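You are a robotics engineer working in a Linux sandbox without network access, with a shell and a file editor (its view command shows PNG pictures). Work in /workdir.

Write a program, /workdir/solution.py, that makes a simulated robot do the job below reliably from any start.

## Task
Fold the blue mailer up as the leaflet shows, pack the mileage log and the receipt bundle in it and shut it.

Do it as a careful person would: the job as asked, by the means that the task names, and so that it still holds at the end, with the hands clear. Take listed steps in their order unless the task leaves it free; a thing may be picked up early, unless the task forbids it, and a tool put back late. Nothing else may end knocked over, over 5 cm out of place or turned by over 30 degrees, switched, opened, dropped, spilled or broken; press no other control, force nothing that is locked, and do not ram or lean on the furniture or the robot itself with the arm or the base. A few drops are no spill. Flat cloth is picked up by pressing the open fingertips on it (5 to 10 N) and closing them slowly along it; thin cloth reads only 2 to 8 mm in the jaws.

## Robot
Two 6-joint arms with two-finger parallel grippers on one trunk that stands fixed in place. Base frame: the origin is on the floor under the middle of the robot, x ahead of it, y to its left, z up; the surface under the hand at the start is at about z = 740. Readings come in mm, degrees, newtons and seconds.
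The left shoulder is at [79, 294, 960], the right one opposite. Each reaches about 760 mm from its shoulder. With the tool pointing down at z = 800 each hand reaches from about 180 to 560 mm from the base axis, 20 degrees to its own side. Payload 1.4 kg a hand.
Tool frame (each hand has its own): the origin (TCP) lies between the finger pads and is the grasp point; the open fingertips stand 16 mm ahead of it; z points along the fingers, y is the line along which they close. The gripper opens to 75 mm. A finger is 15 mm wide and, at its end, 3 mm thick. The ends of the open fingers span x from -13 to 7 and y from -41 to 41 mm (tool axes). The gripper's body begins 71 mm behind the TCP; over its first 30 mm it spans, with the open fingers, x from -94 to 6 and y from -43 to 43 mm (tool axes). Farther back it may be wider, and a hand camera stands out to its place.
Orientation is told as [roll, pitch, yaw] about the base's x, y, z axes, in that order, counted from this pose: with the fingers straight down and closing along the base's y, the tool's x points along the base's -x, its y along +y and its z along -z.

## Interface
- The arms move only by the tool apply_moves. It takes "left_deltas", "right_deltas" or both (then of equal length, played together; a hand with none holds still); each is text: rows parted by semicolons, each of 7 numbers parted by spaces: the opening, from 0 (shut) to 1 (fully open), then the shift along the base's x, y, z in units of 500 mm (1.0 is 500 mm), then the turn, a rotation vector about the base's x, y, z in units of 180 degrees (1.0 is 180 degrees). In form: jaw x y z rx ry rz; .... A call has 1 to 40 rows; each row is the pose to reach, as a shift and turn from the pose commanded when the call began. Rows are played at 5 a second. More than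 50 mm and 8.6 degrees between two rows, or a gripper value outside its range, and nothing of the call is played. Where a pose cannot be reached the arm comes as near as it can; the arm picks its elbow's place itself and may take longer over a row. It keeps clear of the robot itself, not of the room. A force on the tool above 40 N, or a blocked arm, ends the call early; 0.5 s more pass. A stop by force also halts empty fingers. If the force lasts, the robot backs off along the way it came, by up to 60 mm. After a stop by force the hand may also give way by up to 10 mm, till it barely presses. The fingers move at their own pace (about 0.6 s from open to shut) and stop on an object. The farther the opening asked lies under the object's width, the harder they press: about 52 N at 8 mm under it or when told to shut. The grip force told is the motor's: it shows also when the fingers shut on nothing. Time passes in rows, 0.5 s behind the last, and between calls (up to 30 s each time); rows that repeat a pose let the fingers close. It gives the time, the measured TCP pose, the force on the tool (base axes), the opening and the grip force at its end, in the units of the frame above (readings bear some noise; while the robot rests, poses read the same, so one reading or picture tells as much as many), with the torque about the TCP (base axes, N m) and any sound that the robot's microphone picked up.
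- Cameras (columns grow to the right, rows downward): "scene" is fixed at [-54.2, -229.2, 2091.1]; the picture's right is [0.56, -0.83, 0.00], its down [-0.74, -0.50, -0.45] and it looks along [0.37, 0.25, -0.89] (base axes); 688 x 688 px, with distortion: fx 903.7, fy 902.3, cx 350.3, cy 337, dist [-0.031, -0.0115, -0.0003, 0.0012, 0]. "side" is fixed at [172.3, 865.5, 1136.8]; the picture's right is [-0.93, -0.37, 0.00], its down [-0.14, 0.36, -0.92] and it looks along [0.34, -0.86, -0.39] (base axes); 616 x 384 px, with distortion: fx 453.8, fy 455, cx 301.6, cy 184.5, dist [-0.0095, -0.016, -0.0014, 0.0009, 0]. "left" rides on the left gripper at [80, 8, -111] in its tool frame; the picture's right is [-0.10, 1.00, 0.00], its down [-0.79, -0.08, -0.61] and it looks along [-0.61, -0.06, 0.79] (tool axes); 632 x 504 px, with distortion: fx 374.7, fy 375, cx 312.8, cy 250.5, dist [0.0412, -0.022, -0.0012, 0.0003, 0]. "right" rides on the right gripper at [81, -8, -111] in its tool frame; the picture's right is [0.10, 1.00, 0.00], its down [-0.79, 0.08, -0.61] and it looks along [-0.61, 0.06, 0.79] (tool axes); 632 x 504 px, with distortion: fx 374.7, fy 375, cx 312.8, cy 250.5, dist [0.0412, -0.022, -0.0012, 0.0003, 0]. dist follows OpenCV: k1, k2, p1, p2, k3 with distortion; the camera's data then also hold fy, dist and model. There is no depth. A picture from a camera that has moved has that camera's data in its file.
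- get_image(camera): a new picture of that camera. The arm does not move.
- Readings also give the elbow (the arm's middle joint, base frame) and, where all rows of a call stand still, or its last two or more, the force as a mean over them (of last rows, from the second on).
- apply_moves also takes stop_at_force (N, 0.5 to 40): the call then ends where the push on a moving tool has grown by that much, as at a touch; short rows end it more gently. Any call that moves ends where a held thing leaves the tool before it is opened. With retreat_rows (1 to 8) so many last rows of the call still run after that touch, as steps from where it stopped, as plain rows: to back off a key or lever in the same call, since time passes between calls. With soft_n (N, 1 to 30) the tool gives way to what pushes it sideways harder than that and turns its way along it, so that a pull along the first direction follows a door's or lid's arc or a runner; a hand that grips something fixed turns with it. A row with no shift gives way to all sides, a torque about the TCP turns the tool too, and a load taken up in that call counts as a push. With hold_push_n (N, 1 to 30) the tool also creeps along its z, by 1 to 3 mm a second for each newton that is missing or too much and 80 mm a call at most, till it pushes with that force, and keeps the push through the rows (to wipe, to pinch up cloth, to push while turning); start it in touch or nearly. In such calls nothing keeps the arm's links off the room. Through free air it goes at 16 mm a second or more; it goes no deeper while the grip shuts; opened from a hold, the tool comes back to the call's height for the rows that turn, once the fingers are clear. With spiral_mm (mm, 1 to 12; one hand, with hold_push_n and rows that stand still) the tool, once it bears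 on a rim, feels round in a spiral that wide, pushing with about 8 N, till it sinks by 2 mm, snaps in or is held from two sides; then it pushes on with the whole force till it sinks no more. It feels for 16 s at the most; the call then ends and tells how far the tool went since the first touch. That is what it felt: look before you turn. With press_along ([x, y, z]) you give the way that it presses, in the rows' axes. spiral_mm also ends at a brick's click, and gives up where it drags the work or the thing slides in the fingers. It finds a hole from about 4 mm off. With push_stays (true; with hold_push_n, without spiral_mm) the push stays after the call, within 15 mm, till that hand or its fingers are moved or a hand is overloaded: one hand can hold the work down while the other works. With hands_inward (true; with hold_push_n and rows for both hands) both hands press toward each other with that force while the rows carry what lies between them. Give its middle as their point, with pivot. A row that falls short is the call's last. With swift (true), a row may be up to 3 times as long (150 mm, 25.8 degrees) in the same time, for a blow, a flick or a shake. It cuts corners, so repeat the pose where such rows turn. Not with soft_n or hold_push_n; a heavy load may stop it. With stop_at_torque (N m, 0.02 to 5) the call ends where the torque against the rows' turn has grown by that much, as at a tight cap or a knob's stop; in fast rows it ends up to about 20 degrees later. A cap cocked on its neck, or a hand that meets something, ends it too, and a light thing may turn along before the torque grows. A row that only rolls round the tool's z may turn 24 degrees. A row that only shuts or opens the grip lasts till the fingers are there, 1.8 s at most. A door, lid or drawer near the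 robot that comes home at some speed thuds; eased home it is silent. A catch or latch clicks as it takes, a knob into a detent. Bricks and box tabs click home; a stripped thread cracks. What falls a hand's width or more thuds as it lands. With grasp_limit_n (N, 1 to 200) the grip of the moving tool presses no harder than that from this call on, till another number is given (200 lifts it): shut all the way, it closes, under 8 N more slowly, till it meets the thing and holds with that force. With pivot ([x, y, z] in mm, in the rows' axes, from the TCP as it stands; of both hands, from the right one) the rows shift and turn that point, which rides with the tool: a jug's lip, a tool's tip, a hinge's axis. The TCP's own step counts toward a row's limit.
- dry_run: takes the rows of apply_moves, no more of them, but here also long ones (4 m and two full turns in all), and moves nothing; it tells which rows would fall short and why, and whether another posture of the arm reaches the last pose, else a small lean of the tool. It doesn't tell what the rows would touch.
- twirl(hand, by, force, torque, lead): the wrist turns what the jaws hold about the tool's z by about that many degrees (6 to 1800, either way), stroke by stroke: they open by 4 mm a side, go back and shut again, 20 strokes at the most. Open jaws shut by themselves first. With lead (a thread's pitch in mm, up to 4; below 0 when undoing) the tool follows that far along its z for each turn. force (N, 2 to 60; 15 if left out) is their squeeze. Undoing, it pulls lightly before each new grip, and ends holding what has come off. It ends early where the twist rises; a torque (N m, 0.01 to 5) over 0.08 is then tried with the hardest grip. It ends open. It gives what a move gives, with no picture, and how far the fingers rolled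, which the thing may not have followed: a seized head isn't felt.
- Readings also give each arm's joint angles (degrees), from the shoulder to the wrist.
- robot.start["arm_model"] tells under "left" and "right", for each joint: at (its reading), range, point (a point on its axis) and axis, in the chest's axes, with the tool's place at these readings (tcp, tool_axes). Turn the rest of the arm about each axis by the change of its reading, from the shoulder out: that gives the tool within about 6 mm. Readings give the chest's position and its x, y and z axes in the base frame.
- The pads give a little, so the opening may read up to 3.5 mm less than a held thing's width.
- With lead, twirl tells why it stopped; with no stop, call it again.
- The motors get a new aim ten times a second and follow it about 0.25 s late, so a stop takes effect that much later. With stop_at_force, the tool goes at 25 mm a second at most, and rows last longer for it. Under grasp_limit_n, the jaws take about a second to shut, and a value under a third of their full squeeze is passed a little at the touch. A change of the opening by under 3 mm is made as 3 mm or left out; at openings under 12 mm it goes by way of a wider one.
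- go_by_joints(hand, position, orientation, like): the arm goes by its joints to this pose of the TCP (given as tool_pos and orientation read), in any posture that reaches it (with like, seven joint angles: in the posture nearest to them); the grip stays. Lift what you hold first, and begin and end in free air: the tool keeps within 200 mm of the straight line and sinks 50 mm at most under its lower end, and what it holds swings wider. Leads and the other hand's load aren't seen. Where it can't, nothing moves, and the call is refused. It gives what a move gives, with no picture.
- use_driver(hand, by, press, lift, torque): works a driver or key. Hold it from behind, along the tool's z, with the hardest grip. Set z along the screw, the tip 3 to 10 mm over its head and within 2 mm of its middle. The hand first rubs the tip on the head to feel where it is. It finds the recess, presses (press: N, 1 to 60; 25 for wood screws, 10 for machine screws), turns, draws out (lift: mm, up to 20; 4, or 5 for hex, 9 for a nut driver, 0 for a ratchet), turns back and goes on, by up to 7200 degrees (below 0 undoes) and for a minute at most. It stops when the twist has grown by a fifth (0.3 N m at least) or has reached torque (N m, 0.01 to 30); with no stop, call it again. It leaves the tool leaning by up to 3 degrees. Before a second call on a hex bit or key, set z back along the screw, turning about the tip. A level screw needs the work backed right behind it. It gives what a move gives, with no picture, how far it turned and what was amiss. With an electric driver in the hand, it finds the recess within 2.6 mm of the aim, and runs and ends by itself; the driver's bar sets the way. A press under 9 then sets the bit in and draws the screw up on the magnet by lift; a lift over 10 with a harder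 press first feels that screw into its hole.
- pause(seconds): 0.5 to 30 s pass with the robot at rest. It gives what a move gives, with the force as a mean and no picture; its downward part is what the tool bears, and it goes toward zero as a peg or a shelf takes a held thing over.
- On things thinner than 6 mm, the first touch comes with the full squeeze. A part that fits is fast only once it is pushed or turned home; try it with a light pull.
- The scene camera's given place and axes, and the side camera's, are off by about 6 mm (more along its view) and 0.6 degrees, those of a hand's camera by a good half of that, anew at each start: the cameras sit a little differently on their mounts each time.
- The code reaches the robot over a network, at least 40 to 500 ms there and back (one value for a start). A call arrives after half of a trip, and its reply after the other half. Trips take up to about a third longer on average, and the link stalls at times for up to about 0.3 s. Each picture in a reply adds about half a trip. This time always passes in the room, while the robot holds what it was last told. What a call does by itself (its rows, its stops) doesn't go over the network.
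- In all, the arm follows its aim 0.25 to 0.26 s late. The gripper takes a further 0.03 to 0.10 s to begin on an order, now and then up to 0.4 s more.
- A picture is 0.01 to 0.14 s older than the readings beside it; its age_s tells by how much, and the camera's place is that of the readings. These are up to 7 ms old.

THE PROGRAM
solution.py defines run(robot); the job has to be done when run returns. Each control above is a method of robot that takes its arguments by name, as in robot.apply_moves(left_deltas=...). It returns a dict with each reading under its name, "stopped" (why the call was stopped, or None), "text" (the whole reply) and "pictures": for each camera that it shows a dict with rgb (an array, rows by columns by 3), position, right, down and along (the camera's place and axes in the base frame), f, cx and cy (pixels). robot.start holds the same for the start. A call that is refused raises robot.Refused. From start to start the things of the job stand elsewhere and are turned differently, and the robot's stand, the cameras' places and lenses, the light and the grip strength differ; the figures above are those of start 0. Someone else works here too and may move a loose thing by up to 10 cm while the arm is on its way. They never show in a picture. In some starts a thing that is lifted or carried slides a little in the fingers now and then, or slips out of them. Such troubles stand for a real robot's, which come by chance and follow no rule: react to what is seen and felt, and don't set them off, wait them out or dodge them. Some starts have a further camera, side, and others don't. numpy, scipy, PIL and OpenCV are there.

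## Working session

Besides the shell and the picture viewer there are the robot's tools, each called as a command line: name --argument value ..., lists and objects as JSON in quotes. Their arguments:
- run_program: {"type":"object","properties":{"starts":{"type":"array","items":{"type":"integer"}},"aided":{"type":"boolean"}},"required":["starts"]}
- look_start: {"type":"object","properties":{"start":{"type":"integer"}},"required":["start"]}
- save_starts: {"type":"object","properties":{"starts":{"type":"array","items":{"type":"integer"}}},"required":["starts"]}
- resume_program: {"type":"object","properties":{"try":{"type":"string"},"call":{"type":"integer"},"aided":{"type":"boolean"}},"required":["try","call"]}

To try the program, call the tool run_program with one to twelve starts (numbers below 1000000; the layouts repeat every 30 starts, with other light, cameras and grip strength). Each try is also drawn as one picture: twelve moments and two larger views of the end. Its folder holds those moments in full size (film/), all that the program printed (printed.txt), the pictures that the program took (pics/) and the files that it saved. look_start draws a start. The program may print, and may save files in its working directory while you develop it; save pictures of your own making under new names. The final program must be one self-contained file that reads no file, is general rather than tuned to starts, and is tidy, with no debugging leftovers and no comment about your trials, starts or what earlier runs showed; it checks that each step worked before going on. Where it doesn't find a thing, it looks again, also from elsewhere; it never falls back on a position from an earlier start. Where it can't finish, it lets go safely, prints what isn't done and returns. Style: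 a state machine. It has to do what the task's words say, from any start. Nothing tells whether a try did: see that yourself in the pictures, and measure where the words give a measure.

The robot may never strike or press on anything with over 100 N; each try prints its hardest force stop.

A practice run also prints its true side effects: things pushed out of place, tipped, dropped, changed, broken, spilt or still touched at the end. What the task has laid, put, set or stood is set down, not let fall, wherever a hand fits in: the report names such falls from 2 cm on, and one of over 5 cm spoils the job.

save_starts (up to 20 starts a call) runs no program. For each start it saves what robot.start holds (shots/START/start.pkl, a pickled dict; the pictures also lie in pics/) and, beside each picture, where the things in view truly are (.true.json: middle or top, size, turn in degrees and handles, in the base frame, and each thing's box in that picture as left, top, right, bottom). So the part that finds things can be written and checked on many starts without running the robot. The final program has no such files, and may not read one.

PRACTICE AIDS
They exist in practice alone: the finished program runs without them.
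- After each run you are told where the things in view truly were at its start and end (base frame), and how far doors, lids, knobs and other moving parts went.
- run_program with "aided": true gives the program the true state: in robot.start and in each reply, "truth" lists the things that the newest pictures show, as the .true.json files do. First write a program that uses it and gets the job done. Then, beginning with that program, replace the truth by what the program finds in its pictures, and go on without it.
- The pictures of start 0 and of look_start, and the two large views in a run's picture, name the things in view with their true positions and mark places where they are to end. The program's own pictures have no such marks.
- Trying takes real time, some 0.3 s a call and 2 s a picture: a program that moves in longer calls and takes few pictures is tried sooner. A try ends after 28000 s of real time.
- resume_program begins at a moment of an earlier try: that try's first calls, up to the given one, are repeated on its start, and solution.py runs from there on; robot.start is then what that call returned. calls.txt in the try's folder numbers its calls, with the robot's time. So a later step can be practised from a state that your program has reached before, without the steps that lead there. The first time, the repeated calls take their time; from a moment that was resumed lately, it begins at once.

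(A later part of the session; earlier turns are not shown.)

```bash
cd /workdir; cat src/d_rig.py
```

```text
# ---------------------------------------------------------------- the robot

FULL_WIDTH = 75.0
# pose: where the tool truly is to be; width: the opening in mm; loads: pairs of a force that it exerts and where.
Way = namedtuple('Way', 'pose width loads', defaults=(None, ()))
# What the motors are told.
Order = namedtuple('Order', 'pose width joints')


def rows_between(a, b, step, turn):
    count = max(1, math.ceil(max(np.max(np.divide(apart(a[hand].pose, b[hand].pose), [step, turn])) for hand in a) - 1e-6))
    return [{hand: Order(between(a[hand].pose, b[hand].pose, s), *(u + s * (v - u) for u, v in zip(a[hand][1:], b[hand][1:])))
             for hand in a} for s in np.arange(1, count + 1) / count]


def row_text(start, order):
    shift, turn = order.pose[:3, 3] - start.pose[:3, 3], rotvec(order.pose[:3, :3] @ start.pose[:3, :3].T)
    return ' '.join(f'{v:.6f}' for v in (np.clip(order.width / FULL_WIDTH, 0, 1), *shift / 500, *turn / 180))


def aim(place, z, x=None, y=None, at=TIP):
    """Tool pose with its point `at` on a place, pointing along z, its x or y as near as can be to the one given."""
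    z = unit(z)
    y = unit(np.cross(z, x if y is None else np.cross(y, z)))
    R = np.array([np.cross(y, z), y, z]).T
    return frame(R, np.asarray(place, float) - R @ at)


def lean(tilt, toward, camera):
    """A hand with the fingers down and its camera toward one heading, then tilted toward another."""
    upright = aim([0, 0, 0], -EZ, x=[cos(camera), sin(camera), 0])[:3, :3]
    return rot(tilt * np.array([-sin(toward), cos(toward), 0])) @ upright


def pad(finger, width):
    """The end of one finger's pad in the tool's frame."""
    return TIP + [0, finger * width / 2, 0]


def shifted(way, by):
    return way._replace(pose=frame(p=by) @ way.pose, loads=())


def raised(way, height):
    return shifted(way, height * EZ)


def drawn_back(way, length):
    return shifted(way, -length * way.pose[:3, 2])


def pressing(way, force):
    return way._replace(loads=[(np.asarray(force, float), TIP)])


def thrusting(way, force):
    return pressing(way, force * way.pose[:3, 2])


def grid(*ranges, step=20):
    axes = [np.linspace(a, b, 1 + math.ceil((b - a) / step)) for a, b in ranges]
    return np.stack(np.meshgrid(*axes), -1).reshape(-1, len(ranges))


TRUNK = np.vstack([grid((160, 160), (-440, 440), (790, 850)), grid((60, 160), (-440, 440), (850, 850))])


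@functools.cache
def hand_planes(width):
    return [np.unique(ConvexHull(hull).equations.round(4), axis=0) for hull in hand_hulls(width)]


@functools.cache
def hand_points(width):
    return np.vstack([a + (b - a) * s for hull in hand_hulls(width) for a in hull for b in hull
                      for s in (0, 0.25, 0.5)]).round()[::2]


@functools.cache
def finger_points(width):
    return np.vstack([np.linspace(a, b, 50) for hull in hand_hulls(width)[:2] for a, b in itertools.combinations(hull, 2)])


def hand_gap(pose, width, points):
    """How far a hand stays from a cloud of points."""
    local = put(inv(pose), points)
    local = local[np.abs(local - [0, 0, -90]).max(1) < 190]
    return min((local @ planes[:, :3].T + planes[:, 3]).max(1).min(initial=90) for planes in hand_planes(round(width)))


class Rig:
    """Moves the hands to true poses and keeps the belief up to date."""

    def __init__(self, robot):
        self.robot, self.reading = robot, robot.start
        chest = np.array(robot.start['chest position'], float).round()
        self.arms = {hand: Arm(robot.start['arm_model'][hand], chest) for hand in HANDS}
        self.belief = Belief(self.arms)
        self.holder = None  # the hand that grips the mailer
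        self.hold = None  # the method that gave it its hold
        self.held = None  # where the mailer is in that hand, unless it stands on the table
        self.load = None  # what the right hand has picked up to pack
        self.room = np.zeros((0, 3))  # points of what stands behind the work
        self.clicks, self.clicks_before, self.put_in = 0, {}, set()
        self.told = {hand: Order(self.read_pose(hand), FULL_WIDTH, self.joints(hand)) for hand in HANDS}
        self.goal = {hand: Way(self.tool(hand), FULL_WIDTH) for hand in HANDS}
        self.astray = set(HANDS)  # hands whose commanded pose is only roughly known

    def listen(self, reply):
        self.clicks += sum(line.count('click') for line in reply['text'].splitlines() if line.startswith('heard'))
        return reply

    def read_pose(self, hand):
        return frame(from_rpy(self.reading[hand + '_orientation']), self.reading[hand + '_tool_pos'])

    def joints(self, hand):
        return self.arms[hand].solve(self.read_pose(hand), np.array(self.reading[hand + '_joint angles'])[JOINTS])[0]

    def width(self, hand):
        return self.reading[hand + '_width']

    def tool(self, hand):
        return self.belief.tool(hand, self.joints(hand))

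    def order_for(self, hand, way, last):
        """What to command so that the soft arm comes to lie as the way asks."""
        q, error = self.belief.joints_for(hand, way.pose, last.joints)
        if error > 2 or self.arms[hand].spare(q) < 1:
            raise Trouble(f'the {hand} hand cannot reach {way.pose[:3, 3].round()}')
        q = q + sum(self.arms[hand].give(q, force, at) for force, at in way.loads)
        return Order(self.arms[hand].forward(q), last.width if way.width is None else way.width, q)

    def halfway(self, hand, a, b):
        """Midway between two orders, turned the way round that the wrist allows."""
        q = (a.joints + b.joints) / 2
        return Order(frame(self.arms[hand].forward(q)[:3, :3], (a.pose[:3, 3] + b.pose[:3, 3]) / 2), (a.width + b.width) / 2, q)

    def move(self, step=12, turn=5, hold=0, **paths):
        """Takes one hand or both through lists of ways, by at most `step` mm and `turn` degrees a row."""
        orders = [{hand: self.told[hand] for hand in paths}]
        for i in range(max(map(len, paths.values()))):
            last = orders[-1]
            order = {hand: self.order_for(hand, ways[min(i, len(ways) - 1)], last[hand]) for hand, ways in paths.items()}
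            if max(np.abs(order[hand].joints - last[hand].joints).max() for hand in paths) > 90:
                orders.append({hand: self.halfway(hand, last[hand], order[hand]) for hand in paths})
            orders.append(order)
        for hand, ways in paths.items():
            self.goal[hand] = ways[-1]._replace(width=orders[-1][hand].width)
        rows = [row for a, b in zip(orders, orders[1:]) for row in rows_between(a, b, step, turn)] + orders[-1:] * hold
        hitches = 0
        while rows:
            played, why = self.play(rows[:40])
            rows = rows[played:]
            if why:
                hitches += 1
                trouble = self.trouble_with(why, paths, hitches)
                if trouble:
                    self.goal.update({hand: Way(self.tool(hand), self.told[hand].width) for hand in paths})
                    raise trouble
                for hand in set(HANDS) - set(paths):
                    if self.goal[hand].loads:
                        self.move(**{hand: [self.goal[hand]]})
                rows = rows_between({hand: self.told[hand] for hand in paths}, rows[0], 12, 5) + rows[1:]

    def trouble_with(self, why, moving, hitches):
        """Nothing is amiss if card slid out of fingers that only push it, or if the resting hand felt a jolt."""
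        named = re.search(r'\((\w+) hand\)', why)
        hand, slipped = named and named[1], 'left the tool' in why
        if slipped and self.load and hand == 'right':
            self.load = None
            return Trouble('the load slipped out of the fingers')
        if slipped and hand == self.holder:
            self.carry_with(None)
            return Lost('the mailer slipped out of the fingers')
        if hitches > 8 or not slipped and hand in (None, *moving):
            return Trouble(f'a move was cut short: {why}')

    def play(self, rows):
        """One call. Returns how many rows are done and why it stopped, if it did."""
        rest = {hand: self.measured(hand) for hand in HANDS}
        self.reading = self.listen(self.robot.apply_moves(**{
            hand + '_deltas': ';'.join(row_text(self.told[hand], row[hand]) for row in rows) for hand in rows[0]}))
        self.told.update(rows[-1])
        if self.held is not None:
            self.belief.put_root(self.tool(self.holder) @ self.held)
        why, done = self.reading['stopped'], len(rows)
        if why:
            # A stop sets the aim of both hands to where they are.
            row = re.search(r'row (\d+)', why)
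            done = min(done, int(row[1]) if row else 1) - 1
            self.told.update({hand: self.measured(hand)._replace(width=rows[done][hand].width) if hand in rows[0]
                              else rest[hand] for hand in HANDS})
            self.astray = set(HANDS)
        elif 'out of reach' in self.reading['text']:
            # A row that falls short is the call's last.
            short = re.findall(r'row (\d+):.*short by ([\d.]+) mm and ([\d.]+) deg', self.reading['text'])
            done, *miss = np.array(short or [(done, 99, 99)], float).max(0).astype(int)
            self.told.update({hand: order._replace(joints=self.joints(hand)) for hand, order in rows[done - 1].items()})
            self.astray |= set(rows[0])
            why = None if max(miss) < 6 else 'out of reach'
        return done, why

    def measured(self, hand):
        return Order(self.read_pose(hand), self.told[hand].width, self.joints(hand))

    def reaches(self, hand, way, spare=3):
        q, error = self.belief.joints_for(hand, way.pose, self.told[hand].joints)
        return error < 0.5 and self.arms[hand].spare(q) > spare and hand_gap(self.arms[hand].forward(q), way.width or 0, TRUNK) > 25

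    def arm_points(self, hand, q):
        """Points along the forearm and the wrist."""
        joints = self.arms[hand].chain(q + self.belief.x[Belief.OFFSETS[hand]])[1]
        return np.vstack([np.linspace(joints[2], joints[3], 7), joints[4:]])

    def arm_hulls(self, hand):
        joints = self.arms[hand].chain(self.joints(hand) + self.belief.x[Belief.OFFSETS[hand]])[1]
        ball = unit([v for v in itertools.product((-1, 0, 1), repeat=3) if any(v)])
        return [np.vstack([a + 45 * ball, b + 45 * ball]) for a, b in zip(joints, joints[1:])]

    def route_gap(self, hand, route, width, things):
        """The least room that hand and arm have on the way, leaving out where it begins and ends."""
        other = OTHER[hand]
        beside = put(self.tool(other), hand_points(round(self.told[other].width)))
        other_arm, gaps = self.arm_points(other, self.told[other].joints), []
        for q in route:
            pose, arm = self.belief.tool(hand, q), self.arm_points(hand, q)
            gaps.append(min(hand_gap(pose, width, things), hand_gap(self.arms[hand].forward(q), width, TRUNK) - 16,
                            hand_gap(pose, width, beside) - 14, hand_gap(pose, width, other_arm) - 55,
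                            put(pose, hand_points(round(width)))[:, 2].min() - TABLE,
                            cdist(arm, things).min() - 45, cdist(arm, beside).min() - 55, cdist(arm, other_arm).min() - 100))
        return np.min(np.array(gaps) - np.minimum(0, np.minimum(gaps[0], gaps[-1]) - 16))

    def card(self):
        return put(self.belief.mailer(), card_points(self.belief.angles()))

    def route(self, hand, way):
        """Ways through the air that take an empty hand there, round whatever is in between."""
        here = self.goal[hand]._replace(loads=())
        way = way._replace(width=here.width if way.width is None else way.width, loads=())
        things = np.vstack([self.card(), self.room])
        outward = [0, SIDE[hand], 0.6]
        detours = [lambda w: w, lambda w: drawn_back(w, 70), lambda w: raised(w, 90),
                   lambda w: shifted(drawn_back(w, 40), np.multiply(outward, 100)), lambda w: raised(drawn_back(w, 70), 130)]
        pairs = sorted(itertools.product(range(len(detours)), repeat=2), key=sum)
        best = (-np.inf, None)
        for stops in ([[detours[a](here), detours[b](way)] for a, b in pairs]
                      + [[detours[a](here), self.parked(hand), detours[b](way)] for a, b in pairs]):
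            route = [self.told[hand].joints]
            try:
                for stop in stops + [way]:
                    q = self.order_for(hand, stop, Order(None, 0, route[-1])).joints
                    route += list(np.linspace(route[-1], q, 1 + math.ceil(np.abs(q - route[-1]).max() / 5 - 0.01))[1:])
            except Trouble:
                continue
            gap = self.route_gap(hand, route, max(here.width, way.width), things)
            if gap > best[0]:
                best = (gap, route)
            if gap > 14:
                break
        return [Way(self.belief.tool(hand, q), way.width) for q in best[1][1:]] + [way] if best[0] > 0 else []

    def go(self, hand, way):
        route = self.route(hand, way)
        if not route:
            raise Trouble(f'the {hand} hand finds no clear way to {way.pose[:3, 3].round()}')
        self.move(step=40, turn=8, **{hand: route})

    def go_any(self, hand, ways):
        """Goes to the first of the ways that can be reached."""
        for way in ways:
            if self.reaches(hand, way) and self.route(hand, way):
                return self.go(hand, way)
        raise Trouble(f'the {hand} hand finds no clear way to {ways[0].pose[:3, 3].round()}')

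    def parked(self, hand):
        return Way(frame(lean(0, 0, 180 + SIDE[hand] * 30), [270, SIDE[hand] * 430, 950]))

    def park(self, *hands):
        for hand in hands:
            self.go(hand, self.parked(hand))
            if hand in self.astray:
                pose, _, q = self.told[hand]
                self.reading = self.robot.go_by_joints(hand=hand, position=pose[:3, 3].tolist(), orientation=to_rpy(pose),
                                                       like=np.insert(q, 2, 0).tolist())
                self.astray.discard(hand)

    def at(self, place, R, width=None, point=TIP):
        """A way given in the mailer's frame."""
        return Way(self.belief.mailer() @ frame(R, np.asarray(place, float) - R @ point), width)

    def against(self, name, angle, spot, R, gap=0, angles=None):
        """The way in which shut fingers, turned as R in the mailer's frame, push a panel to an angle from outside.
        The spot is a point of the panel as it lies flat."""
        panel = unfolded({**self.belief.angles(), **(angles or {}), name: angle})[name]
        pose = frame(R, put(panel, [*spot, 0]) - R @ TIP)
        points = put(inv(panel) @ pose, finger_points(0))
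        points = points[(panel_at(points) == NAMES.index(name)) & (points[:, 2] < 30)]
        first = points[points[:, 2].argmax()]
        pose = self.belief.mailer() @ frame(p=-panel[:3, 2] * (first[2] + gap)) @ pose
        lever = (first - PANELS[name].hinge) @ PANELS[name].out
        force = self.belief.mailer()[:3, :3] @ panel[:3, 2] * crease_moment(name, angle) / lever
        return Way(pose, 0, [] if gap else [(force, TIP)])

    def carry(self, *poses, **pace):
        """Takes the held mailer through poses."""
        self.move(**pace, **{self.holder: [Way(pose @ inv(self.held)) for pose in poses]})

    def look(self, camera, guesses=(), reach=25):
        self.belief, seen = self.belief.after(self.picture(camera), reach, guesses)
        if seen.fails():
            raise Lost(f'the {camera} camera does not show the mailer where it should be')
        if self.held is not None:
            self.carry_with(self.holder)
        return seen

    def measure(self, camera, name, *angles):
        """Looks how far a crease is folded, with some angles in mind."""
        self.look(camera, [{name: angle} for angle in angles])

    def wait(self, seconds):
        self.reading = self.listen(self.robot.pause(seconds=seconds))

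    def grip(self, hand, width):
        self.move(hold=3, **{hand: [self.goal[hand]._replace(width=width)]})

    def pinch(self, hand, least=1):
        self.grip(hand, 0)
        if self.width(hand) < least:
            raise Lost(f'the {hand} fingers have shut on nothing')

    def relax(self, hand):
        self.move(hold=1, **{hand: [self.goal[hand]._replace(loads=())]})

    def carry_with(self, hand, panel=None):
        self.belief.hang_from(panel or self.belief.root)
        self.holder, self.held = hand, inv(self.tool(hand)) @ self.belief.root_pose() if hand else None

    def picture(self, camera):
        picture = Picture(camera, self.listen(self.robot.get_image(camera=camera))['pictures'][camera])
        if camera in HANDS:
            picture.mount = inv(self.read_pose(camera)) @ picture.pose
            picture.joints, picture.width = self.joints(camera), self.width(camera)
        back = inv(self.belief.camera(picture))
        for hand in HANDS:
            hulls = hand_hulls(self.width(hand))[:3 if hand == camera else None]
            picture.hide([put(back @ self.tool(hand), hull) for hull in hulls], 15 if camera in HANDS else 7)
        picture.hide([put(back, TRUNK)], 21 if camera in HANDS else 3)
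        if camera == 'scene':
            picture.hide([put(back, hull) for hand in HANDS for hull in self.arm_hulls(hand)], 3)
        return picture
```

```bash
cd /workdir; sed -n 470,940p src/e_steps.py
```

```text
        stages = [(between(here, place, 0.3), 55, 25), (frame(p=30 * EZ) @ place, 70, 55), (place, 78, 75), (place, 90, 88)]
        self.move(step=10, **{other: [self.held_at(pose, front) for pose, front, _ in stages],
                              hand: [self.strip_way(hand, angle, pose) for pose, _, angle in stages]})
        self.belief.expect(name, 40, 6)
        self.grip(hand, 30)
        self.move(step=15, **{hand: [drawn_back(self.goal[hand], 80)]})
        self.press_down()
        self.measure(hand, name, 20, 0)
        return self.belief.angle(name) > 22

    def right_back_wall(self):
        """Pushes the lid's left wing forward till the back wall stays nearly upright.
        Short of that its ear stands in the way of the strip, beyond it the wing does."""
        def way(angle, gap=0):
            return self.against('left lid wing', 0, [155, 98], lean(38, 101, 192), gap, {'back wall': angle})

        for farthest in (95, 98, 102):
            start = self.belief.angle('back wall')
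            if start > 85:
                return
            self.go('left', drawn_back(way(start, 12), 45))
            self.move(step=10, hold=1, left=[way(start, 12)] + [way(a) for a in np.linspace(start, farthest, 4)])
            self.move(step=15, left=[drawn_back(self.goal['left'], 60)])
            self.belief.expect('back wall', 87, 4)
            self.measure('left', 'back wall', 78)
        if self.belief.angle('back wall') < 81:
            raise Trouble('the back wall does not stay upright')

    def roll_way(self, hand, outer, curl, width=None):
        """One fingertip curls the inner wall over while the other keeps the outer wall up."""
        s, top = SIDE[hand], min(92, max(curl / 2, curl - 12))
        poses = unfolded({hand + ' outer wall': outer, hand + ' wall top': top, hand + ' inner wall': curl - top})
        inner, wall = poses[hand + ' inner wall'], poses[hand + ' outer wall']
        upper = put(inner, [-16, s * (INNER_Y + 34), 0])
        lower = put(wall, [-16, s * (OUTER_Y + np.interp(curl, [110, 180], [42, 22])), 0])
        across = lower - upper
        slope = min(45, max(0, math.degrees(math.atan2(-across[2], s * across[1]))))
        width = norm(across) if width is None else width
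        way = self.at(upper, lean(slope, s * 90, 180) @ rot(EY * -27), width, pad(-s, width))
        push = np.interp(curl, [0, 25, 90, 150], [1.2, 3.5, 3.5, 2]) * (inner[:3, 2] * [0, curl < 90, 1])
        return pressing(way, self.belief.mailer()[:3, :3] @ push)

    def expect_strip(self, hand, angles, spread):
        for name, angle in zip(STRIP, angles):
            self.belief.expect(f'{hand} {name}', angle, spread)

    def ease_front_wall(self):
        """A front wall that leans in at all stands in the way of the side's top."""
        mailer, way = self.belief.mailer(), self.goal['right']
        turn = mailer @ folded('front wall', 87 - self.belief.angle('front wall')) @ inv(mailer)
        self.move(hold=1, right=[way._replace(pose=turn @ way.pose)])
        self.belief.expect('front wall', 87, 1.5)

    def strip_angles(self, hand):
        return [self.belief.angle(f'{hand} {name}') for name in STRIP]

    def view_strip(self, hand):
        """How far an earlier try has curled the strip."""
        self.go(hand, drawn_back(self.roll_way(hand, self.strip_angles(hand)[0], 70, 62), 40))
        self.look(hand, [{hand + ' wall top': angle, hand + ' inner wall': angle} for angle in (5, 28)])

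    def roll_strip(self, hand):
        """The strip is straight, or has sprung back from an earlier try. The outer wall has to be up before it is curled."""
        outer, top, inner = self.strip_angles(hand)
        if top + inner < 25:
            start, outward = self.roll_way(hand, outer, top + inner, 30), self.belief.mailer()[:3, 1] * SIDE[hand]
            self.go(hand, shifted(start, 35 * outward + 25 * EZ))
            ways = [shifted(start, 20 * outward - 10 * EZ), start, self.roll_way(hand, 65, 10, 30), self.roll_way(hand, 88, 25, 45)]
        else:
            self.go(hand, drawn_back(self.roll_way(hand, outer, 70, 62), 40))
            ways = [self.roll_way(hand, angle, 70, width) for angle, width in ((outer, 62), (70, 56), (90, None))]
        self.move(step=8, turn=4, hold=1, **{hand: ways + [self.roll_way(hand, 90, curl) for curl in (50, 75, 90, 105, 115)
                                                           if curl > top + inner - 35]})
        self.expect_strip(hand, (48, 52, 52), 8)
        self.wait(SETTING_TIME)
        self.move(step=8, turn=4, **{hand: [self.roll_way(hand, 90, curl) for curl in (135, 150)] + [self.astride(hand, 34, 24)]})
        if self.tip_on_mailer(hand)[2] > 44:
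            raise Trouble('the fingers are not astride the wall')

    def flatten_wall(self, hand):
        """Squeezed low and on the way up, the inner wall rises enough for its tab to slide over the base."""
        for _ in range(3):
            width = max(16, self.told[hand].width)
            self.move(step=6, hold=1, **{hand: [Way(self.goal[hand].pose, width), self.astride(hand, 18, width + 6)]})
            self.move(step=3, hold=2, **{hand: [self.astride(hand, 26, 14), self.astride(hand, 34, 6)]})
            if 7 < self.width(hand) < 11:
                return
        raise Trouble('the jaws do not flatten the wall')

    def seat_tab(self, hand):
        """The jaws stroke down the wall, closer each time, till the tab drops into its slot."""
        for widths in ((10, 9.3, 8.6), (9.6, 8.9, 8), (10.5, 9.2, 8.3)):
            self.flatten_wall(hand)
            for width in widths:
                if self.locked(hand):
                    return
                self.move(**{hand: [Way(self.goal[hand].pose, 14), self.astride(hand, 36, 14)]})
                self.move(hold=2, **{hand: [self.astride(hand, 36, width)]})
                self.move(step=3, hold=1, **{hand: [thrusting(self.astride(hand, height, width), 8) for height in (33, 16)]})
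            if self.locked(hand):
                return

    def locked(self, hand):
        return self.clicks > self.clicks_before.setdefault(hand, self.clicks)

    def press_wall_top(self, hand):
        s = SIDE[hand]
        self.grip(hand, 16)
        top = self.at([-24, s * 78, 58], lean(17, 180, 180 + s * 28), 0)
        self.move(**{hand: [self.astride(hand, 45, 26), self.astride(hand, 74, 26), raised(top, 16)]}, hold=2)
        self.move(step=6, hold=2, **{hand: [top, thrusting(top, 16)]})
        self.move(**{hand: [top, raised(top, 16)]})

    def lock_wall(self, hand):
        """Rolls the strip over the ears, till its tab clicks into the slot."""
        if not self.locked(hand):
            if self.belief.angle(hand + ' inner wall') > 12:
                self.view_strip(hand)
            if hand == 'left':
                self.right_back_wall()
                self.ease_front_wall()
            self.roll_strip(hand)
            self.seat_tab(hand)
            self.press_wall_top(hand)
        if self.locked(hand):
            self.expect_strip(hand, (90, 93, 87), 1)
            for name in (hand + ' front ear', hand + ' back ear', 'back wall'):
                self.belief.expect(name, 90, 1.5)
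        return self.locked(hand)

    def press_left_side(self):
        """Holding the mailer by the left wall may have drawn its tab up in the slot."""
        self.shift(PACKING_PLACE)
        self.hold = None
        self.carry_with(None)
        self.belief.lay_mailer(3, 2)
        self.press_wall_top('left')
        self.park('left')
        self.look('scene')
        return self.belief.angle('left outer wall') > 80


# ---------------------------------------------------------------- packing

ABOVE = np.array([-14.0, 0, 66])


def viewing(pose, end):
    """Up from an item and back toward the hand's camera, so that all of it shows."""
    return pose @ frame(p=[-28 * end, 0, 60])


class Packing(Folding):
    def in_mailer(self, level, end, off=(0, 0, 0)):
        """Where an item is let go: leaning to the front, so that the fingers stay clear of the lid."""
        return self.belief.mailer() @ frame(rot(EY * -12) @ rot(EZ * 90 * end), np.add([8, 0, CARD + level + 9], off))

    def slide(self, pose, toward):
        """Draws an item some way over the tray, with the shut fingers pressing on it."""
        above = put(pose, (THICK + 30) * EZ)
        ways = [Way(aim(above, [sin(tilt), 0, -cos(tilt)], x=-EX), 0) for tilt in (15, 30, 45, 0)]
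        self.go_any('right', [way for way in ways if self.reaches('right', shifted(way, 35 * toward - 30 * EZ), 8)] + ways)
        start = raised(self.goal['right'], -30)
        end = shifted(start, 35 * toward)
        self.move(step=6, hold=1, right=[start, pressing(start, -6 * EZ)])
        self.move(step=4, hold=1, right=[pressing(end, 3 * toward - 6 * EZ)])
        self.move(step=8, right=[end, raised(end, 50)])
        self.park('right')

    def make_room(self):
        """Slides the items apart if the second lies where a finger has to come down beside the first."""
        for rank in range(2):
            first, second = map(self.locate, ITEMS)
            if first is None or second is None:
                return
            points = put(inv(first) @ second, grid((-50, 50), (-25, 25), (0, 0), step=5))
            in_the_way = points[np.all(np.abs(points[:, :2]) < (25, 52), 1)]
            if not len(in_the_way):
                return
            away = np.sign(in_the_way[:, 1].mean()) * first[:3, 1]
            inward_first = sorted([(first, -away), (second, away)], key=lambda choice: choice[1] @ first[:3, 3])
            self.slide(*inward_first[rank])

    def plan_grip(self, pose, level):
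        """A grip (the tool in the item's frame) with which the right hand reaches both the item and the mailer."""
        for cant, tilt, camera in itertools.product((0, 5, -5, 10, -10), (15, 5, 25, -5, 35), (0, 180)):
            grip = frame(rot(EX * cant) @ lean(tilt, camera, camera), [0, 0, 3 + abs(cant) / 3]) @ frame(p=-TIP)
            end = 1 if camera else -1
            poses = [pose, frame(p=70 * EZ) @ pose, viewing(pose, end), self.in_mailer(level, end), self.in_mailer(0, end, ABOVE)]
            if all(self.reaches('right', Way(pose @ grip, 70), 8) for pose in poses):
                return grip, end
        self.slide(pose, -unit(pose[:3, 3] * [1, 1, 0]))
        raise Trouble('the item is out of reach')

    def see_item(self, camera, item, near, reach, least, yaws=range(0, 360, 4)):
        picture = self.picture(camera)
        pose, fit = find_item(picture, self.belief.camera(picture), item, near, reach, yaws)
        return pose if fit > least else None

    def seen_grip(self, item, grip):
        """The grip as the hand's camera shows it, for the item may have slid lengthwise. It hangs a little low."""
        assumed = self.tool('right') @ inv(grip)
        pose = self.see_item('right', item, assumed @ frame(p=-5 * EZ), 26, 0.22, (0, 180))
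        return grip if pose is None else frame(p=-(inv(assumed) @ pose)[0, 3] * EX) @ grip

    def locate(self, item):
        for camera in self.viewpoints('right'):
            pose = self.see_item(camera, item, flat(430, -200, 0, TABLE + TRAY), 320, item.least)
            if pose is not None:
                return pose

    def pick(self, item, pose, level):
        """Returns the grip and which way round the item is to go in."""
        for _ in range(5):
            if pose is None:
                raise Trouble(f'the {item.name} is nowhere to be seen')
            grip, end = self.plan_grip(pose, level)
            self.go('right', Way(viewing(pose, end) @ grip, FULL_WIDTH))
            aimed, pose = pose, self.see_item('right', item, pose, 110, item.least)
            if pose is None:
                pose = self.locate(item)
                continue
            if pose[:3, 0] @ aimed[:3, 0] < 0:
                pose = pose @ flat(0, 0, 180, 0)
            if max(apart(pose, aimed)) < 15:
                break
        else:
            raise Trouble(f'the {item.name} is not where it was seen')
        way = Way(pose @ grip)
        self.move(step=8, hold=1, right=[raised(way, 35), way])
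        self.grip('right', item.breadth - 5)
        if self.reading['right_gripper_force'] < 8 or abs(self.width('right') - item.breadth) > 6:
            self.grip('right', FULL_WIDTH)
            self.move(right=[raised(way, 70)])
            raise Trouble(f'the fingers do not have the {item.name}')
        self.load = item, way
        grip = frame(p=(inv(pose) @ (self.tool('right') - way.pose))[:3, 3] * [1, 0, 1]) @ grip
        self.move(step=12, right=[raised(way, 70)])
        return grip, end

    def lies_inside(self, item, level):
        return self.see_item('right', item, frame(p=(CARD + level) * EZ) @ self.belief.mailer(), 30, item.least_packed) is not None

    def pack(self, item, level):
        if not self.put_in:
            self.make_room()
        pose = self.locate(item)
        if item.name in self.put_in and (pose is None or apart(pose, self.belief.mailer())[0] < 45):
            return True
        grip, end = self.pick(item, pose, level)
        above = Way(self.in_mailer(0, end, ABOVE) @ grip)
        self.move(step=25, right=[Way(self.in_mailer(0, end, ABOVE - 200 * EY) @ grip)])
        self.look('scene')
        self.move(step=25, hold=1, right=[above])
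        self.look('right')
        grip = self.seen_grip(item, grip)
        self.move(step=6, hold=1, right=[Way(self.in_mailer(0, end, ABOVE) @ grip), Way(self.in_mailer(level, end) @ grip)])
        self.load = None
        self.put_in.add(item.name)
        self.grip('right', item.breadth + 5)
        self.move(step=8, hold=1, right=[above])
        packed = self.lies_inside(item, level)
        self.park('right')
        return packed


# ---------------------------------------------------------------- the lid

# How the hands are turned in the lid's frame, and for each flap the point of its crease about which they work.
FROM_TOP = aim([0, 0, 0], [-cos(35), sin(35), 0], x=-EY)[:3, :3]
SHUTTING = aim([0, 0, 0], [-cos(25), -sin(25), 0], x=EY)[:3, :3]
LID_FOLDS = {'tuck flap': (FROM_TOP, np.array([TUCK_X, -12, CARD / 2]), 32),
             **{hand + ' lid wing': (FROM_SIDE[hand], np.array([145, s * WING_Y, CARD / 2]), 33) for hand, s in SIDE.items()}}


class Shutting(Packing):
    def round_crease(self, name, angle, behind):
        """One fingertip on a flap of the lid at a fold angle, the other so far behind the lid."""
        R, spot, lever = LID_FOLDS[name]
        along, inward = fold_axes(name, angle)
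        tip = spot + lever * along - CARD / 2 * inward
        width = max(tip[2] + behind, 6)
        return Way(self.lid() @ frame(R, tip - R @ pad(np.sign(R[2, 1]), width)), width)

    def fingertip(self, hand, name):
        """The pushing finger's tip from a flap's crease: along the flat flap and off it."""
        R, spot, _ = LID_FOLDS[name]
        tip = put(inv(self.lid()) @ self.tool(hand), pad(np.sign(R[2, 1]), self.width(hand))) - spot
        return np.array([tip @ PANELS[name].out, tip[2]])

    def push_flap(self, hand, name, angle, behind, force):
        """The force lags the aim: ahead of the flap it would make the fingertip slide toward the crease."""
        way = self.round_crease(name, angle, behind)
        finger = pad(np.sign(LID_FOLDS[name][0][2, 1]), way.width)
        push = self.lid()[:3, :3] @ (force * fold_axes(name, angle - 15)[1] * [1, 1, behind > 0])
        bracing = self.goal[self.holder]
        reaction = (push * [-1, -1, 0], put(inv(bracing.pose) @ way.pose, finger))
        self.move(step=12, hold=1, **{hand: [way._replace(loads=[(push, finger)])],
                                      self.holder: [bracing._replace(loads=[*bracing.loads[:1], reaction])]})

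    def push_round(self, hand, name, most):
        """Pushes a flap round, step by step as it follows. Returns the force that this takes."""
        self.go(hand, drawn_back(self.round_crease(name, -25, 0), 50))
        self.look(hand)
        self.push_flap(hand, name, -25, 0, 0)
        angle, lever, extra = 0, LID_FOLDS[name][2], 0
        for _ in range(16):
            target = min(angle + 22, most + 12)
            force = crease_moment(name, 90) / np.clip(lever, 26, 45) + extra
            self.push_flap(hand, name, target, 14, force)
            angle, lever = heading(self.fingertip(hand, name)), norm(self.fingertip(hand, name))
            extra = np.clip(extra + (target - angle) / 22, -1.5, 2)
            self.belief.expect(name, 0.6 * angle, 8)
            if angle > most:
                return force
        raise Trouble(f'the {name} does not fold')

    def fold_wing(self, hand):
        """A wing has to stay square to the lid: it is squeezed toward the lid and springs back."""
        name = hand + ' lid wing'
        force = self.push_round(hand, name, 120)
        self.push_flap(hand, name, 138, 6, force)
        self.push_flap(hand, name, 150, 0, force)
        self.grip(hand, CARD - 0.47 * self.fingertip(hand, name)[0])
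        self.wait(SETTING_TIME)
        self.push_flap(hand, name, 130, 5, force / 2)
        self.push_flap(hand, name, 85, 10, 0)
        self.move(step=10, **{hand: [drawn_back(self.goal[hand], 50)]})
        self.belief.expect(name, 91, 5)
        self.measure(hand, name, 72, 50, 10)
        return self.belief.angle(name) > 78

    def fold_tuck(self):
        """The tuck flap has to stay bent to be led in, and springy to keep the lid shut."""
        most = 70
        for _ in range(3):
            self.push_round('right', 'tuck flap', most)
            self.wait(SETTING_TIME)
            wide = self.round_crease('tuck flap', 80, -8)._replace(width=FULL_WIDTH)
            self.move(hold=2, left=[self.goal['left']._replace(loads=self.goal['left'].loads[:1])], right=[wide])
            self.move(step=10, right=[drawn_back(wide, 70)])
            self.belief.expect('tuck flap', 55, 8)
            self.measure('right', 'tuck flap', 42, 28, 10)
            if self.belief.angle('tuck flap') > 53:
                return True
            most += min(15, (58 - self.belief.angle('tuck flap')) / 0.6)
        return False

    def astride_tuck(self, lid, tuck, slant=20, behind=0, gap=0, extra=0):
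        """With the lid this far shut: one fingertip on the tuck flap, the other on or behind the lid."""
        along, inward = fold_axes('tuck flap', tuck)
        tip = [TUCK_X, 20, CARD / 2] + 34 * along - (CARD / 2 + gap) * inward
        R, width = rot(EY * slant) @ SHUTTING, tip[2] / cos(slant) + behind
        pose = self.belief.mailer() @ unfolded({'back wall': 90, 'lid': lid})['lid']
        push = pose[:3, :3] @ (blend({0: (-3.5, 0, 0.3), 35: (-3.5, 0, 2), 55: (-1.8, 0, 2.3)}, lid) + extra * EZ)
        return Way(pose @ frame(R, tip - R @ pad(-1, width)), width, [] if gap else [(push, TIP)])

    def felt_lid(self):
        """How far lid and tuck flap are folded, by the fingertips that lie on them."""
        rear, front = (self.tip_on_mailer('left', pad(finger, self.width('left'))) for finger in (1, -1))
        out = rear - [WALL_X, 0, CARD / 2 + WALL_H]
        lid = heading([out[2], -out[0]]) + math.degrees(CARD / 2 / norm(out[::2]))
        out = put(inv(unfolded({'back wall': 90, 'lid': lid})['lid']), front) - [TUCK_X, 0, CARD / 2]
        return lid, heading(out[::2]) + math.degrees(CARD / 2 / norm(out[::2]))

    def on_lid(self, lid, tilt, width, force):
        """The rear fingertip on the lid."""
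        R = rot(EY * (lid - tilt)) @ SHUTTING
        pose = unfolded({'back wall': 90, 'lid': lid})['lid'] @ frame(R, [LID_X + 60, 20, 0] - R @ pad(1, width))
        return pressing(Way(self.belief.mailer() @ pose, width), -force * EZ)

    def fit_lid(self, pictures, guesses):
        """The mailer slides easily, so each guess at lid and tuck flap is tried at several places."""
        before, fits = self.belief, []
        for slide, guess in itertools.product((0, -14, 14, 36), guesses):
            self.belief, seen = before.copy(), np.zeros(2)
            self.belief.lay_mailer(7, 2, before.mailer() @ frame(p=slide * EX))
            for picture in pictures:
                for name, angle, spread in zip(('lid', 'tuck flap'), guess or self.felt_lid(), (5, 6)):
                    self.belief.expect(name, angle, spread)
                seen += self.belief.fit(picture, 25)
            worth = Sighting(*seen).worth() + 2 * sum(map(self.belief.overlap, pictures)) - 4 * bool(slide)
            fits.append((worth, Sighting(*seen), self.belief))
        _, seen, self.belief = max(fits, key=lambda fit: fit[0])
        if seen.fails():
            self.belief = before
            raise Lost('the cameras do not show the lid where it should be')

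    def watch_lid(self):
        """Returns the angles as seen. The belief is left with those that they would spring back to."""
        self.fit_lid([self.picture('right'), self.picture('scene')], [None])
        lid, tuck = self.belief.angle('lid'), self.belief.angle('tuck flap')
        self.belief.expect('lid', 0.6 * lid, 10)
        self.belief.expect('tuck flap', 72, 8)
        return lid, tuck

    def face_lid(self):
        """The right camera looks at the mailer from low down at its side, past the shut fingers."""
        self.go_any('right', [self.at([x, -220, 95], lean(tilt, toward, toward - 90), 0)
                              for x, tilt, toward in ((-25, 58, -90), (-70, 55, -102), (30, 45, -80), (-120, 45, -120))])

    def view_lid(self):
        """How far the lid is shut."""
        self.face_lid()
        pictures = [self.picture('right'), self.picture('scene')]
        self.fit_lid(pictures, [(90, 88), (52, 55), (35, 70), (15, 70)])
        if self.belief.angle('lid') > 65:
            lid = find_lid(pictures[0], inv(self.belief.camera(pictures[0])) @ self.belief.mailer(), self.belief.angles())
            self.belief.expect('lid', lid, 3)
        return self.belief.angle('lid')

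    def enter_tuck(self):
        """Turns the lid down with the tuck flap held just so far in that it passes the front wall."""
        self.face_lid()
        self.look('right')
        self.go('left', drawn_back(self.astride_tuck(self.belief.angle('lid'), self.belief.angle('tuck flap'), 8, 14), 35))
        self.look('left')
        lid, tuck = self.belief.angle('lid'), self.belief.angle('tuck flap')
        start, extra = self.belief.mailer(), -max(lid, 0) / 15
        self.move(step=8, left=[self.astride_tuck(lid, tuck, 8, 14, 4), self.astride_tuck(lid + 3, 85, 16, 10, extra=extra)])
        # Till the lid leans, it is turned by a push down on the flap: a pull would drag the mailer along.
        # A stiff flap turns it readily, and is squeezed before the lid runs ahead.
        for target in (10, 19, 27, 34):
            self.move(step=6, turn=4, hold=1, left=[self.astride_tuck(target, 100, 20, 5)])
            lid, tuck = self.watch_lid()
            if lid > np.interp(tuck, [96, 103], [14, 23]):
                break
        target, fold = lid + 2, np.interp(tuck, [105, 120], [122, 114])
        for _ in range(14):
            self.move(step=6, turn=4, hold=1, left=[self.astride_tuck(target, fold, extra=extra)])
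            lid, tuck = self.watch_lid()
            if lid > 64:
                return
            if lid > 52 and tuck < 100 or apart(self.belief.mailer(), start)[0] > 80:
                break
            fold += 0.8 * (np.clip(tuck, 119, 128) - tuck)
            extra = np.clip(extra + (target - lid + 2) / 20, -2, 2)
            if lid < 30 or tuck > 112:
                target = min(target + 9, lid + 14, 66)
        raise Trouble('the lid does not come down')

    def press_lid(self):
        self.move(step=6, turn=4, hold=1, left=[self.on_lid(68, 30, 42, 4), self.on_lid(70, 8, 56, 4)])
        self.move(step=5, turn=4, hold=2, left=[self.on_lid(80, 3, 56, 6), self.on_lid(90, 0, 56, 10)])
        self.wait(2 * SETTING_TIME)
        way = self.on_lid(90, 0, 56, 0)
        self.move(step=2, left=[way, raised(way, 16)])
        self.move(left=[raised(way, 60)])
        for name in ('lid', 'tuck flap'):
            self.belief.expect(name, 90, 3)

    def shut_lid(self):
        """A lid that stays more than two thirds shut has its tuck flap inside, and needs only pressing."""
        if self.belief.angle('lid') < 8 or self.view_lid() < 62:
            self.enter_tuck()
        else:
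            self.go('left', raised(self.on_lid(68, 30, 42, 0), 30))
        self.press_lid()
        self.park('left')
        shut = self.view_lid() > 82
        self.park('right')
        return shut
```

```bash
cd /workdir; echo 74; head -32 runs/160_start74/log.txt | cut -c1-150; echo 68; sed -n '/^CP pre_tuck/,$p' runs/160_start68/log.txt | head -24 | cut -c1-260
```

```text
74
!! bw search search>search>calibrate call 23 snap 10
[TROUBLE] t=53 box [242, 129, 741] -15 tilt 0 
CP trouble27 call 27 t 53.4
Trouble in trying to fold up the back wall: the blank has been moved
!! bw search search>search>calibrate call 49 snap 23
[TROUBLE] t=107 box [242, 129, 741] -15 tilt 0 
CP trouble53 call 53 t 106.8
Trouble in trying to fold up the back wall: the blank has been moved
!! bw search search>search>calibrate call 75 snap 36
[TROUBLE] t=160 box [242, 129, 741] -15 tilt 0 
CP trouble79 call 79 t 159.9
Trouble in trying to fold up the back wall: the blank has been moved
!! bw search search>search>calibrate call 101 snap 49
[TROUBLE] t=213 box [242, 129, 741] -15 tilt 0 
CP trouble105 call 105 t 213.0
Trouble in trying to fold up the back wall: the blank has been moved
!! bw search search>search>calibrate call 127 snap 62
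[TROUBLE] t=266 box [242, 129, 741] -15 tilt 0 
CP trouble131 call 131 t 266.1
Trouble in trying to fold up the back wall: the blank has been moved
Not done: fold up the back wall, fold up the front wall, turn in the left ears, raise the left side, lock the left side, turn in the right ears, raise
68
CP pre_tuck call 274 t 605.5
  look 71 right 41/44 at [352.2 137.5 741.4] 2 tilt 0 fw=88 bw=89 lfe=90 lbe=90 low=90 lwt=89 liw=87 rfe=90 rbe=90 rlw=94 row=91 rwt=93 riw=87 | TRUE box [347, 129, 741] 2 tilt 0 fw=89 bw=90 lfe=89 lbe=89 low=90 lwt=93 liw=86 rlw=93 rwt=95 
!! tuck work work>work>fold_tuck>push_round call 293 snap 72
[TROUBLE] t=632 box [345, 130, 741] 0 tilt 0 fw=90 bw=90 l=1 tf=25 lfe=89 llw=3 low=90 lwt=93 liw=86 rlw=93 rwt=95 riw=84
CP trouble297 call 297 t 631.9
Trouble in trying to fold the tuck flap: the tuck flap does not fold
CP pre_tuck_301 call 301 t 645.6
!! tuck work work>work>fold_tuck>push_round>go call 301 snap 76
[TROUBLE] t=646 box [358, 127, 742] 5 tilt 1 fw=90 bw=90 tf=9 low=90 lwt=93 liw=86 rlw=93 row=90 rwt=95 riw=84
CP trouble305 call 305 t 645.6
Trouble in trying to fold the tuck flap: the right hand finds no clear way to [442.  95. 968.]
CP pre_tuck_306 call 306 t 648.2
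!! tuck work work>work>fold_tuck>push_round>go call 306 snap 80
[TROUBLE] t=648 box [358, 127, 742] 5 tilt 1 fw=90 bw=90 tf=9 low=90 lwt=93 liw=86 rlw=93 row=90 rwt=95 riw=84
CP trouble310 call 310 t 648.2
Trouble in trying to fold the tuck flap: the right hand finds no clear way to [442.  95. 968.]
CP pre_tuck_311 call 311 t 650.8
!! tuck work work>work>fold_tuck>push_round>go call 311 snap 84
[TROUBLE] t=651 box [358, 127, 742] 5 tilt 1 fw=90 bw=90 tf=9 low=90 lwt=93 liw=86 rlw=93 row=90 rwt=95 riw=84
CP trouble315 call 315 t 650.8
Trouble in trying to fold the tuck flap: the right hand finds no clear way to [442.  95. 968.]
CP pre_tuck_316 call 316 t 653.2
!! tuck work work>work>fold_tuck>push_round>go call 316 snap 88
[TROUBLE] t=653 box [358, 127, 742] 5 tilt 1 fw=90 bw=90 tf=9 low=90 lwt=93 liw=86 rlw=93 row=90 rwt=95 riw=84
```

```bash
cd /workdir; cat dev/ov.py | head -40; sed -n '/^class Sighting/,/^class Belief/p' src/c_vision.py; sed -n '/^class Belief/,$p' src/c_vision.py | sed -n '/def fit/,$p'; cd dev; python3 ov.py 160_start74:1 8 9 10 2>&1 | tail
```

```text
"""overlay of the stored belief, refitted, on snaps: ov.py run n1 n2 ..."""
import sys,glob,pickle,cv2,numpy as np,os
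from core import *
def arms_of(run):
    N=int(run.split('start')[-1]); st=pickle.load(open(sorted(glob.glob(run+'/state_*.pkl') or glob.glob(f'/workdir/runs/*start{N}/state_*.pkl'))[0],'rb'))[0]; return st['arms']
def load(run,n):
    p=pickle.load(open(glob.glob(f'{run}/snap_{n:03d}_*.pkl')[0],'rb'))
    pic=Picture(p['cam'],p); pic.joints,pic.mount,pic.width=p.get('joints'),p.get('mount'),p.get('width')
    if 'hidden' in p: pic.hidden=np.unpackbits(p['hidden'])[:pic.blue.size].reshape(pic.blue.shape)
    b=Belief(arms_of(run)); b.x,b.cov,b.anchor,b.root=p['x'].copy(),p['cov'].copy(),p['anchor'].copy(),p['root']
    b.slack=p.get('slack',np.where(abs(b.x[Belief.FOLDS])<1,.1,np.where(abs(b.x[Belief.FOLDS]-90)<1.5,1.5,5)))
    if pic.name in HANDS: b.last_joints={pic.name:pic.joints+30}
    return p,pic,b
def draw(pic,b,tag=''):
    e,_=b.edges(pic,b.camera(pic),b.mailer(),b.angles())
    im=np.ascontiguousarray(pic.rgb[...,::-1]); im=(255*(im/255.)**.8).astype(np.uint8); im[pic.hidden>0]=im[pic.hidden>0]*.6+[0,0,60]
    if len(e.panel):
        off,found=find_edges(pic.blue,e.pixels,e.normals,np.full(len(e.panel),4.))
        for u,ok in zip(e.pixels,found&(abs(off)<2)): cv2.circle(im,tuple(u.round().astype(int)),2,(0,255,0) if ok else (0,0,255),-1)
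    if pic.name in HANDS: im=np.ascontiguousarray(im[::-1,::-1])
    else:
        u=pic.project(put(inv(b.camera(pic)),b.mailer()[:3,3])); k=2.2
        im=cv2.warpAffine(im,np.array([[k,0,316-k*u[0]],[0,k,252-k*u[1]]]),(632,504),flags=cv2.INTER_CUBIC)
    cv2.putText(im,tag,(4,18),0,.55,(0,0,0),3);cv2.putText(im,tag,(4,18),0,.55,(0,255,255),1); return im
def show(ims,cols=3,w=520):
    ims=[cv2.resize(i,(w,int(w*.8)),interpolation=cv2.INTER_AREA) for i in ims]; cols=min(cols,len(ims))
    while len(ims)%cols: ims.append(ims[0]*0)
    cv2.imwrite('/workdir/pics/v.png',np.vstack([np.hstack(ims[i:i+cols]) for i in range(0,len(ims),cols)]))
def rdir(r): return sorted(glob.glob('/workdir/runs/'+r+'*'))[-1]
if __name__=='__main__':
    ims=[]
    for a in sys.argv[1:]:
        if ':' in a: r,a=a.split(':'); run=rdir(r)
        p,pic,b=load(run,int(a)); b,(d,m)=b.after(pic,25); ims.append(draw(pic,b,f'{a} {p["cam"]} {m}/{d} {p["tag"]}'))
    show(ims)
class Sighting(namedtuple('Sighting', 'due met')):
    def worth(self):
        return self.met - 0.5 * (self.due - self.met)

    def share(self):
        return self.met / max(self.due, 1)

    def fails(self):
        return self.met < 0.45 * self.due - 8


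class Belief:
    def fit(self, picture, reach, nudge=0):
        """Fits the mailer's edges to a picture. Returns how many edge points were due and how many were met."""
        if picture.name in HANDS:
            moved = np.abs(picture.joints - self.last_joints.get(picture.name, picture.joints))
            self.loosen(self.OFFSETS[picture.name], 0.04 + 0.15 * np.tanh(moved / 15))
            self.last_joints = {**self.last_joints, picture.name: picture.joints}
        prior, weight = self.x, inv(self.cov)
        self.x = prior + nudge
        for limit in reach * np.array([1, 0.8, 0.6, 0.45, 0.3, 0.2, 0.15, 0.1, 0.1]):
            camera = self.camera(picture)
            edges, poses = self.edges(picture, camera, self.mailer(), self.angles())
            if len(edges.panel) < 10:
                self.x = prior
                return Sighting(0, 0)
            J = self.edge_jacobian(picture, camera, edges, poses)
            radii = np.clip(2.5 * np.sqrt(np.sum(J @ self.cov * J, 1)), 4, max(limit, 4))
            offsets, found = find_edges(picture.blue, edges.pixels, edges.normals, radii)
            found &= picture.shows(edges.pixels + offsets[:, None] * edges.normals)
            step, scale = np.zeros(len(prior)), np.maximum(1, radii / 5)
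            for _ in range(4):
                w = found / (1 + ((offsets - J @ step) / scale) ** 2) / (1.5 * scale) ** 2
                cov = inv(weight + J.T @ (J * w[:, None]))
                step = cov @ (J.T @ (w * offsets) + weight @ (prior - self.x))
            self.x = self.x + step
        self.cov = (cov + cov.T) / 2
        self.put_root(self.root_pose())
        return Sighting(len(found), np.sum(found & (np.abs(offsets - J @ step) < 2)))

    def overlap(self, picture):
        """The square centimetres of the mailer's outline that are blue in a picture, less those that are not."""
        seen_from = inv(self.camera(picture)) @ self.mailer()
        return blue_surplus(picture, silhouette(picture, seen_from, self.angles())) * (seen_from[2, 3] / picture.focal[0] / 10) ** 2

    def first_fit(self, picture):
        """For a camera that may be far off: the best of fits from many beginnings, and how well it does."""
        nudges = np.random.default_rng(0).multivariate_normal(0 * self.x, self.cov, 30, method='eigh')
        fits = []
        for nudge in [0, *nudges]:
            rival = self.copy()
            fits.append((rival, rival.fit(picture, 45, nudge)))
            if fits[-1][1].share() > 0.85:
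                break
        return max(fits, key=lambda fit: fit[1].worth())

    def rivals(self, guesses):
        """This belief, some in which everything has shifted, and one for each guess at fold angles."""
        yield self.copy()
        aloft = self.mailer()[2, 3] > TABLE + 5
        for shift, guess in [(5, {})] + [(3, guess) for guess in guesses] + [(14, {})]:
            rival = self.copy()
            rival.loosen(self.PLACE, shift * np.array([1, 1, aloft, 0.6 * aloft, 0.6 * aloft, 0.6]))
            rival.loosen(self.FOLDS, self.slack)
            for name, angle in guess.items():
                rival.expect(name, angle, 7)
            yield rival

    def after(self, picture, reach, guesses=()):
        """The belief that explains a picture best, and how well it does."""
        self.loosen(self.FOLDS, self.slack / 4)
        best, best_seen = None, None
        for rival in self.rivals(guesses):
            seen = rival.fit(picture, reach if best is None else 1.4 * reach)
            if best is None or seen.worth() > best_seen.worth() + 3 + 0.04 * seen.due:
                best, best_seen = rival, seen
            if not guesses and seen.met >= 0.85 * seen.due:
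                break
        return best, best_seen
```

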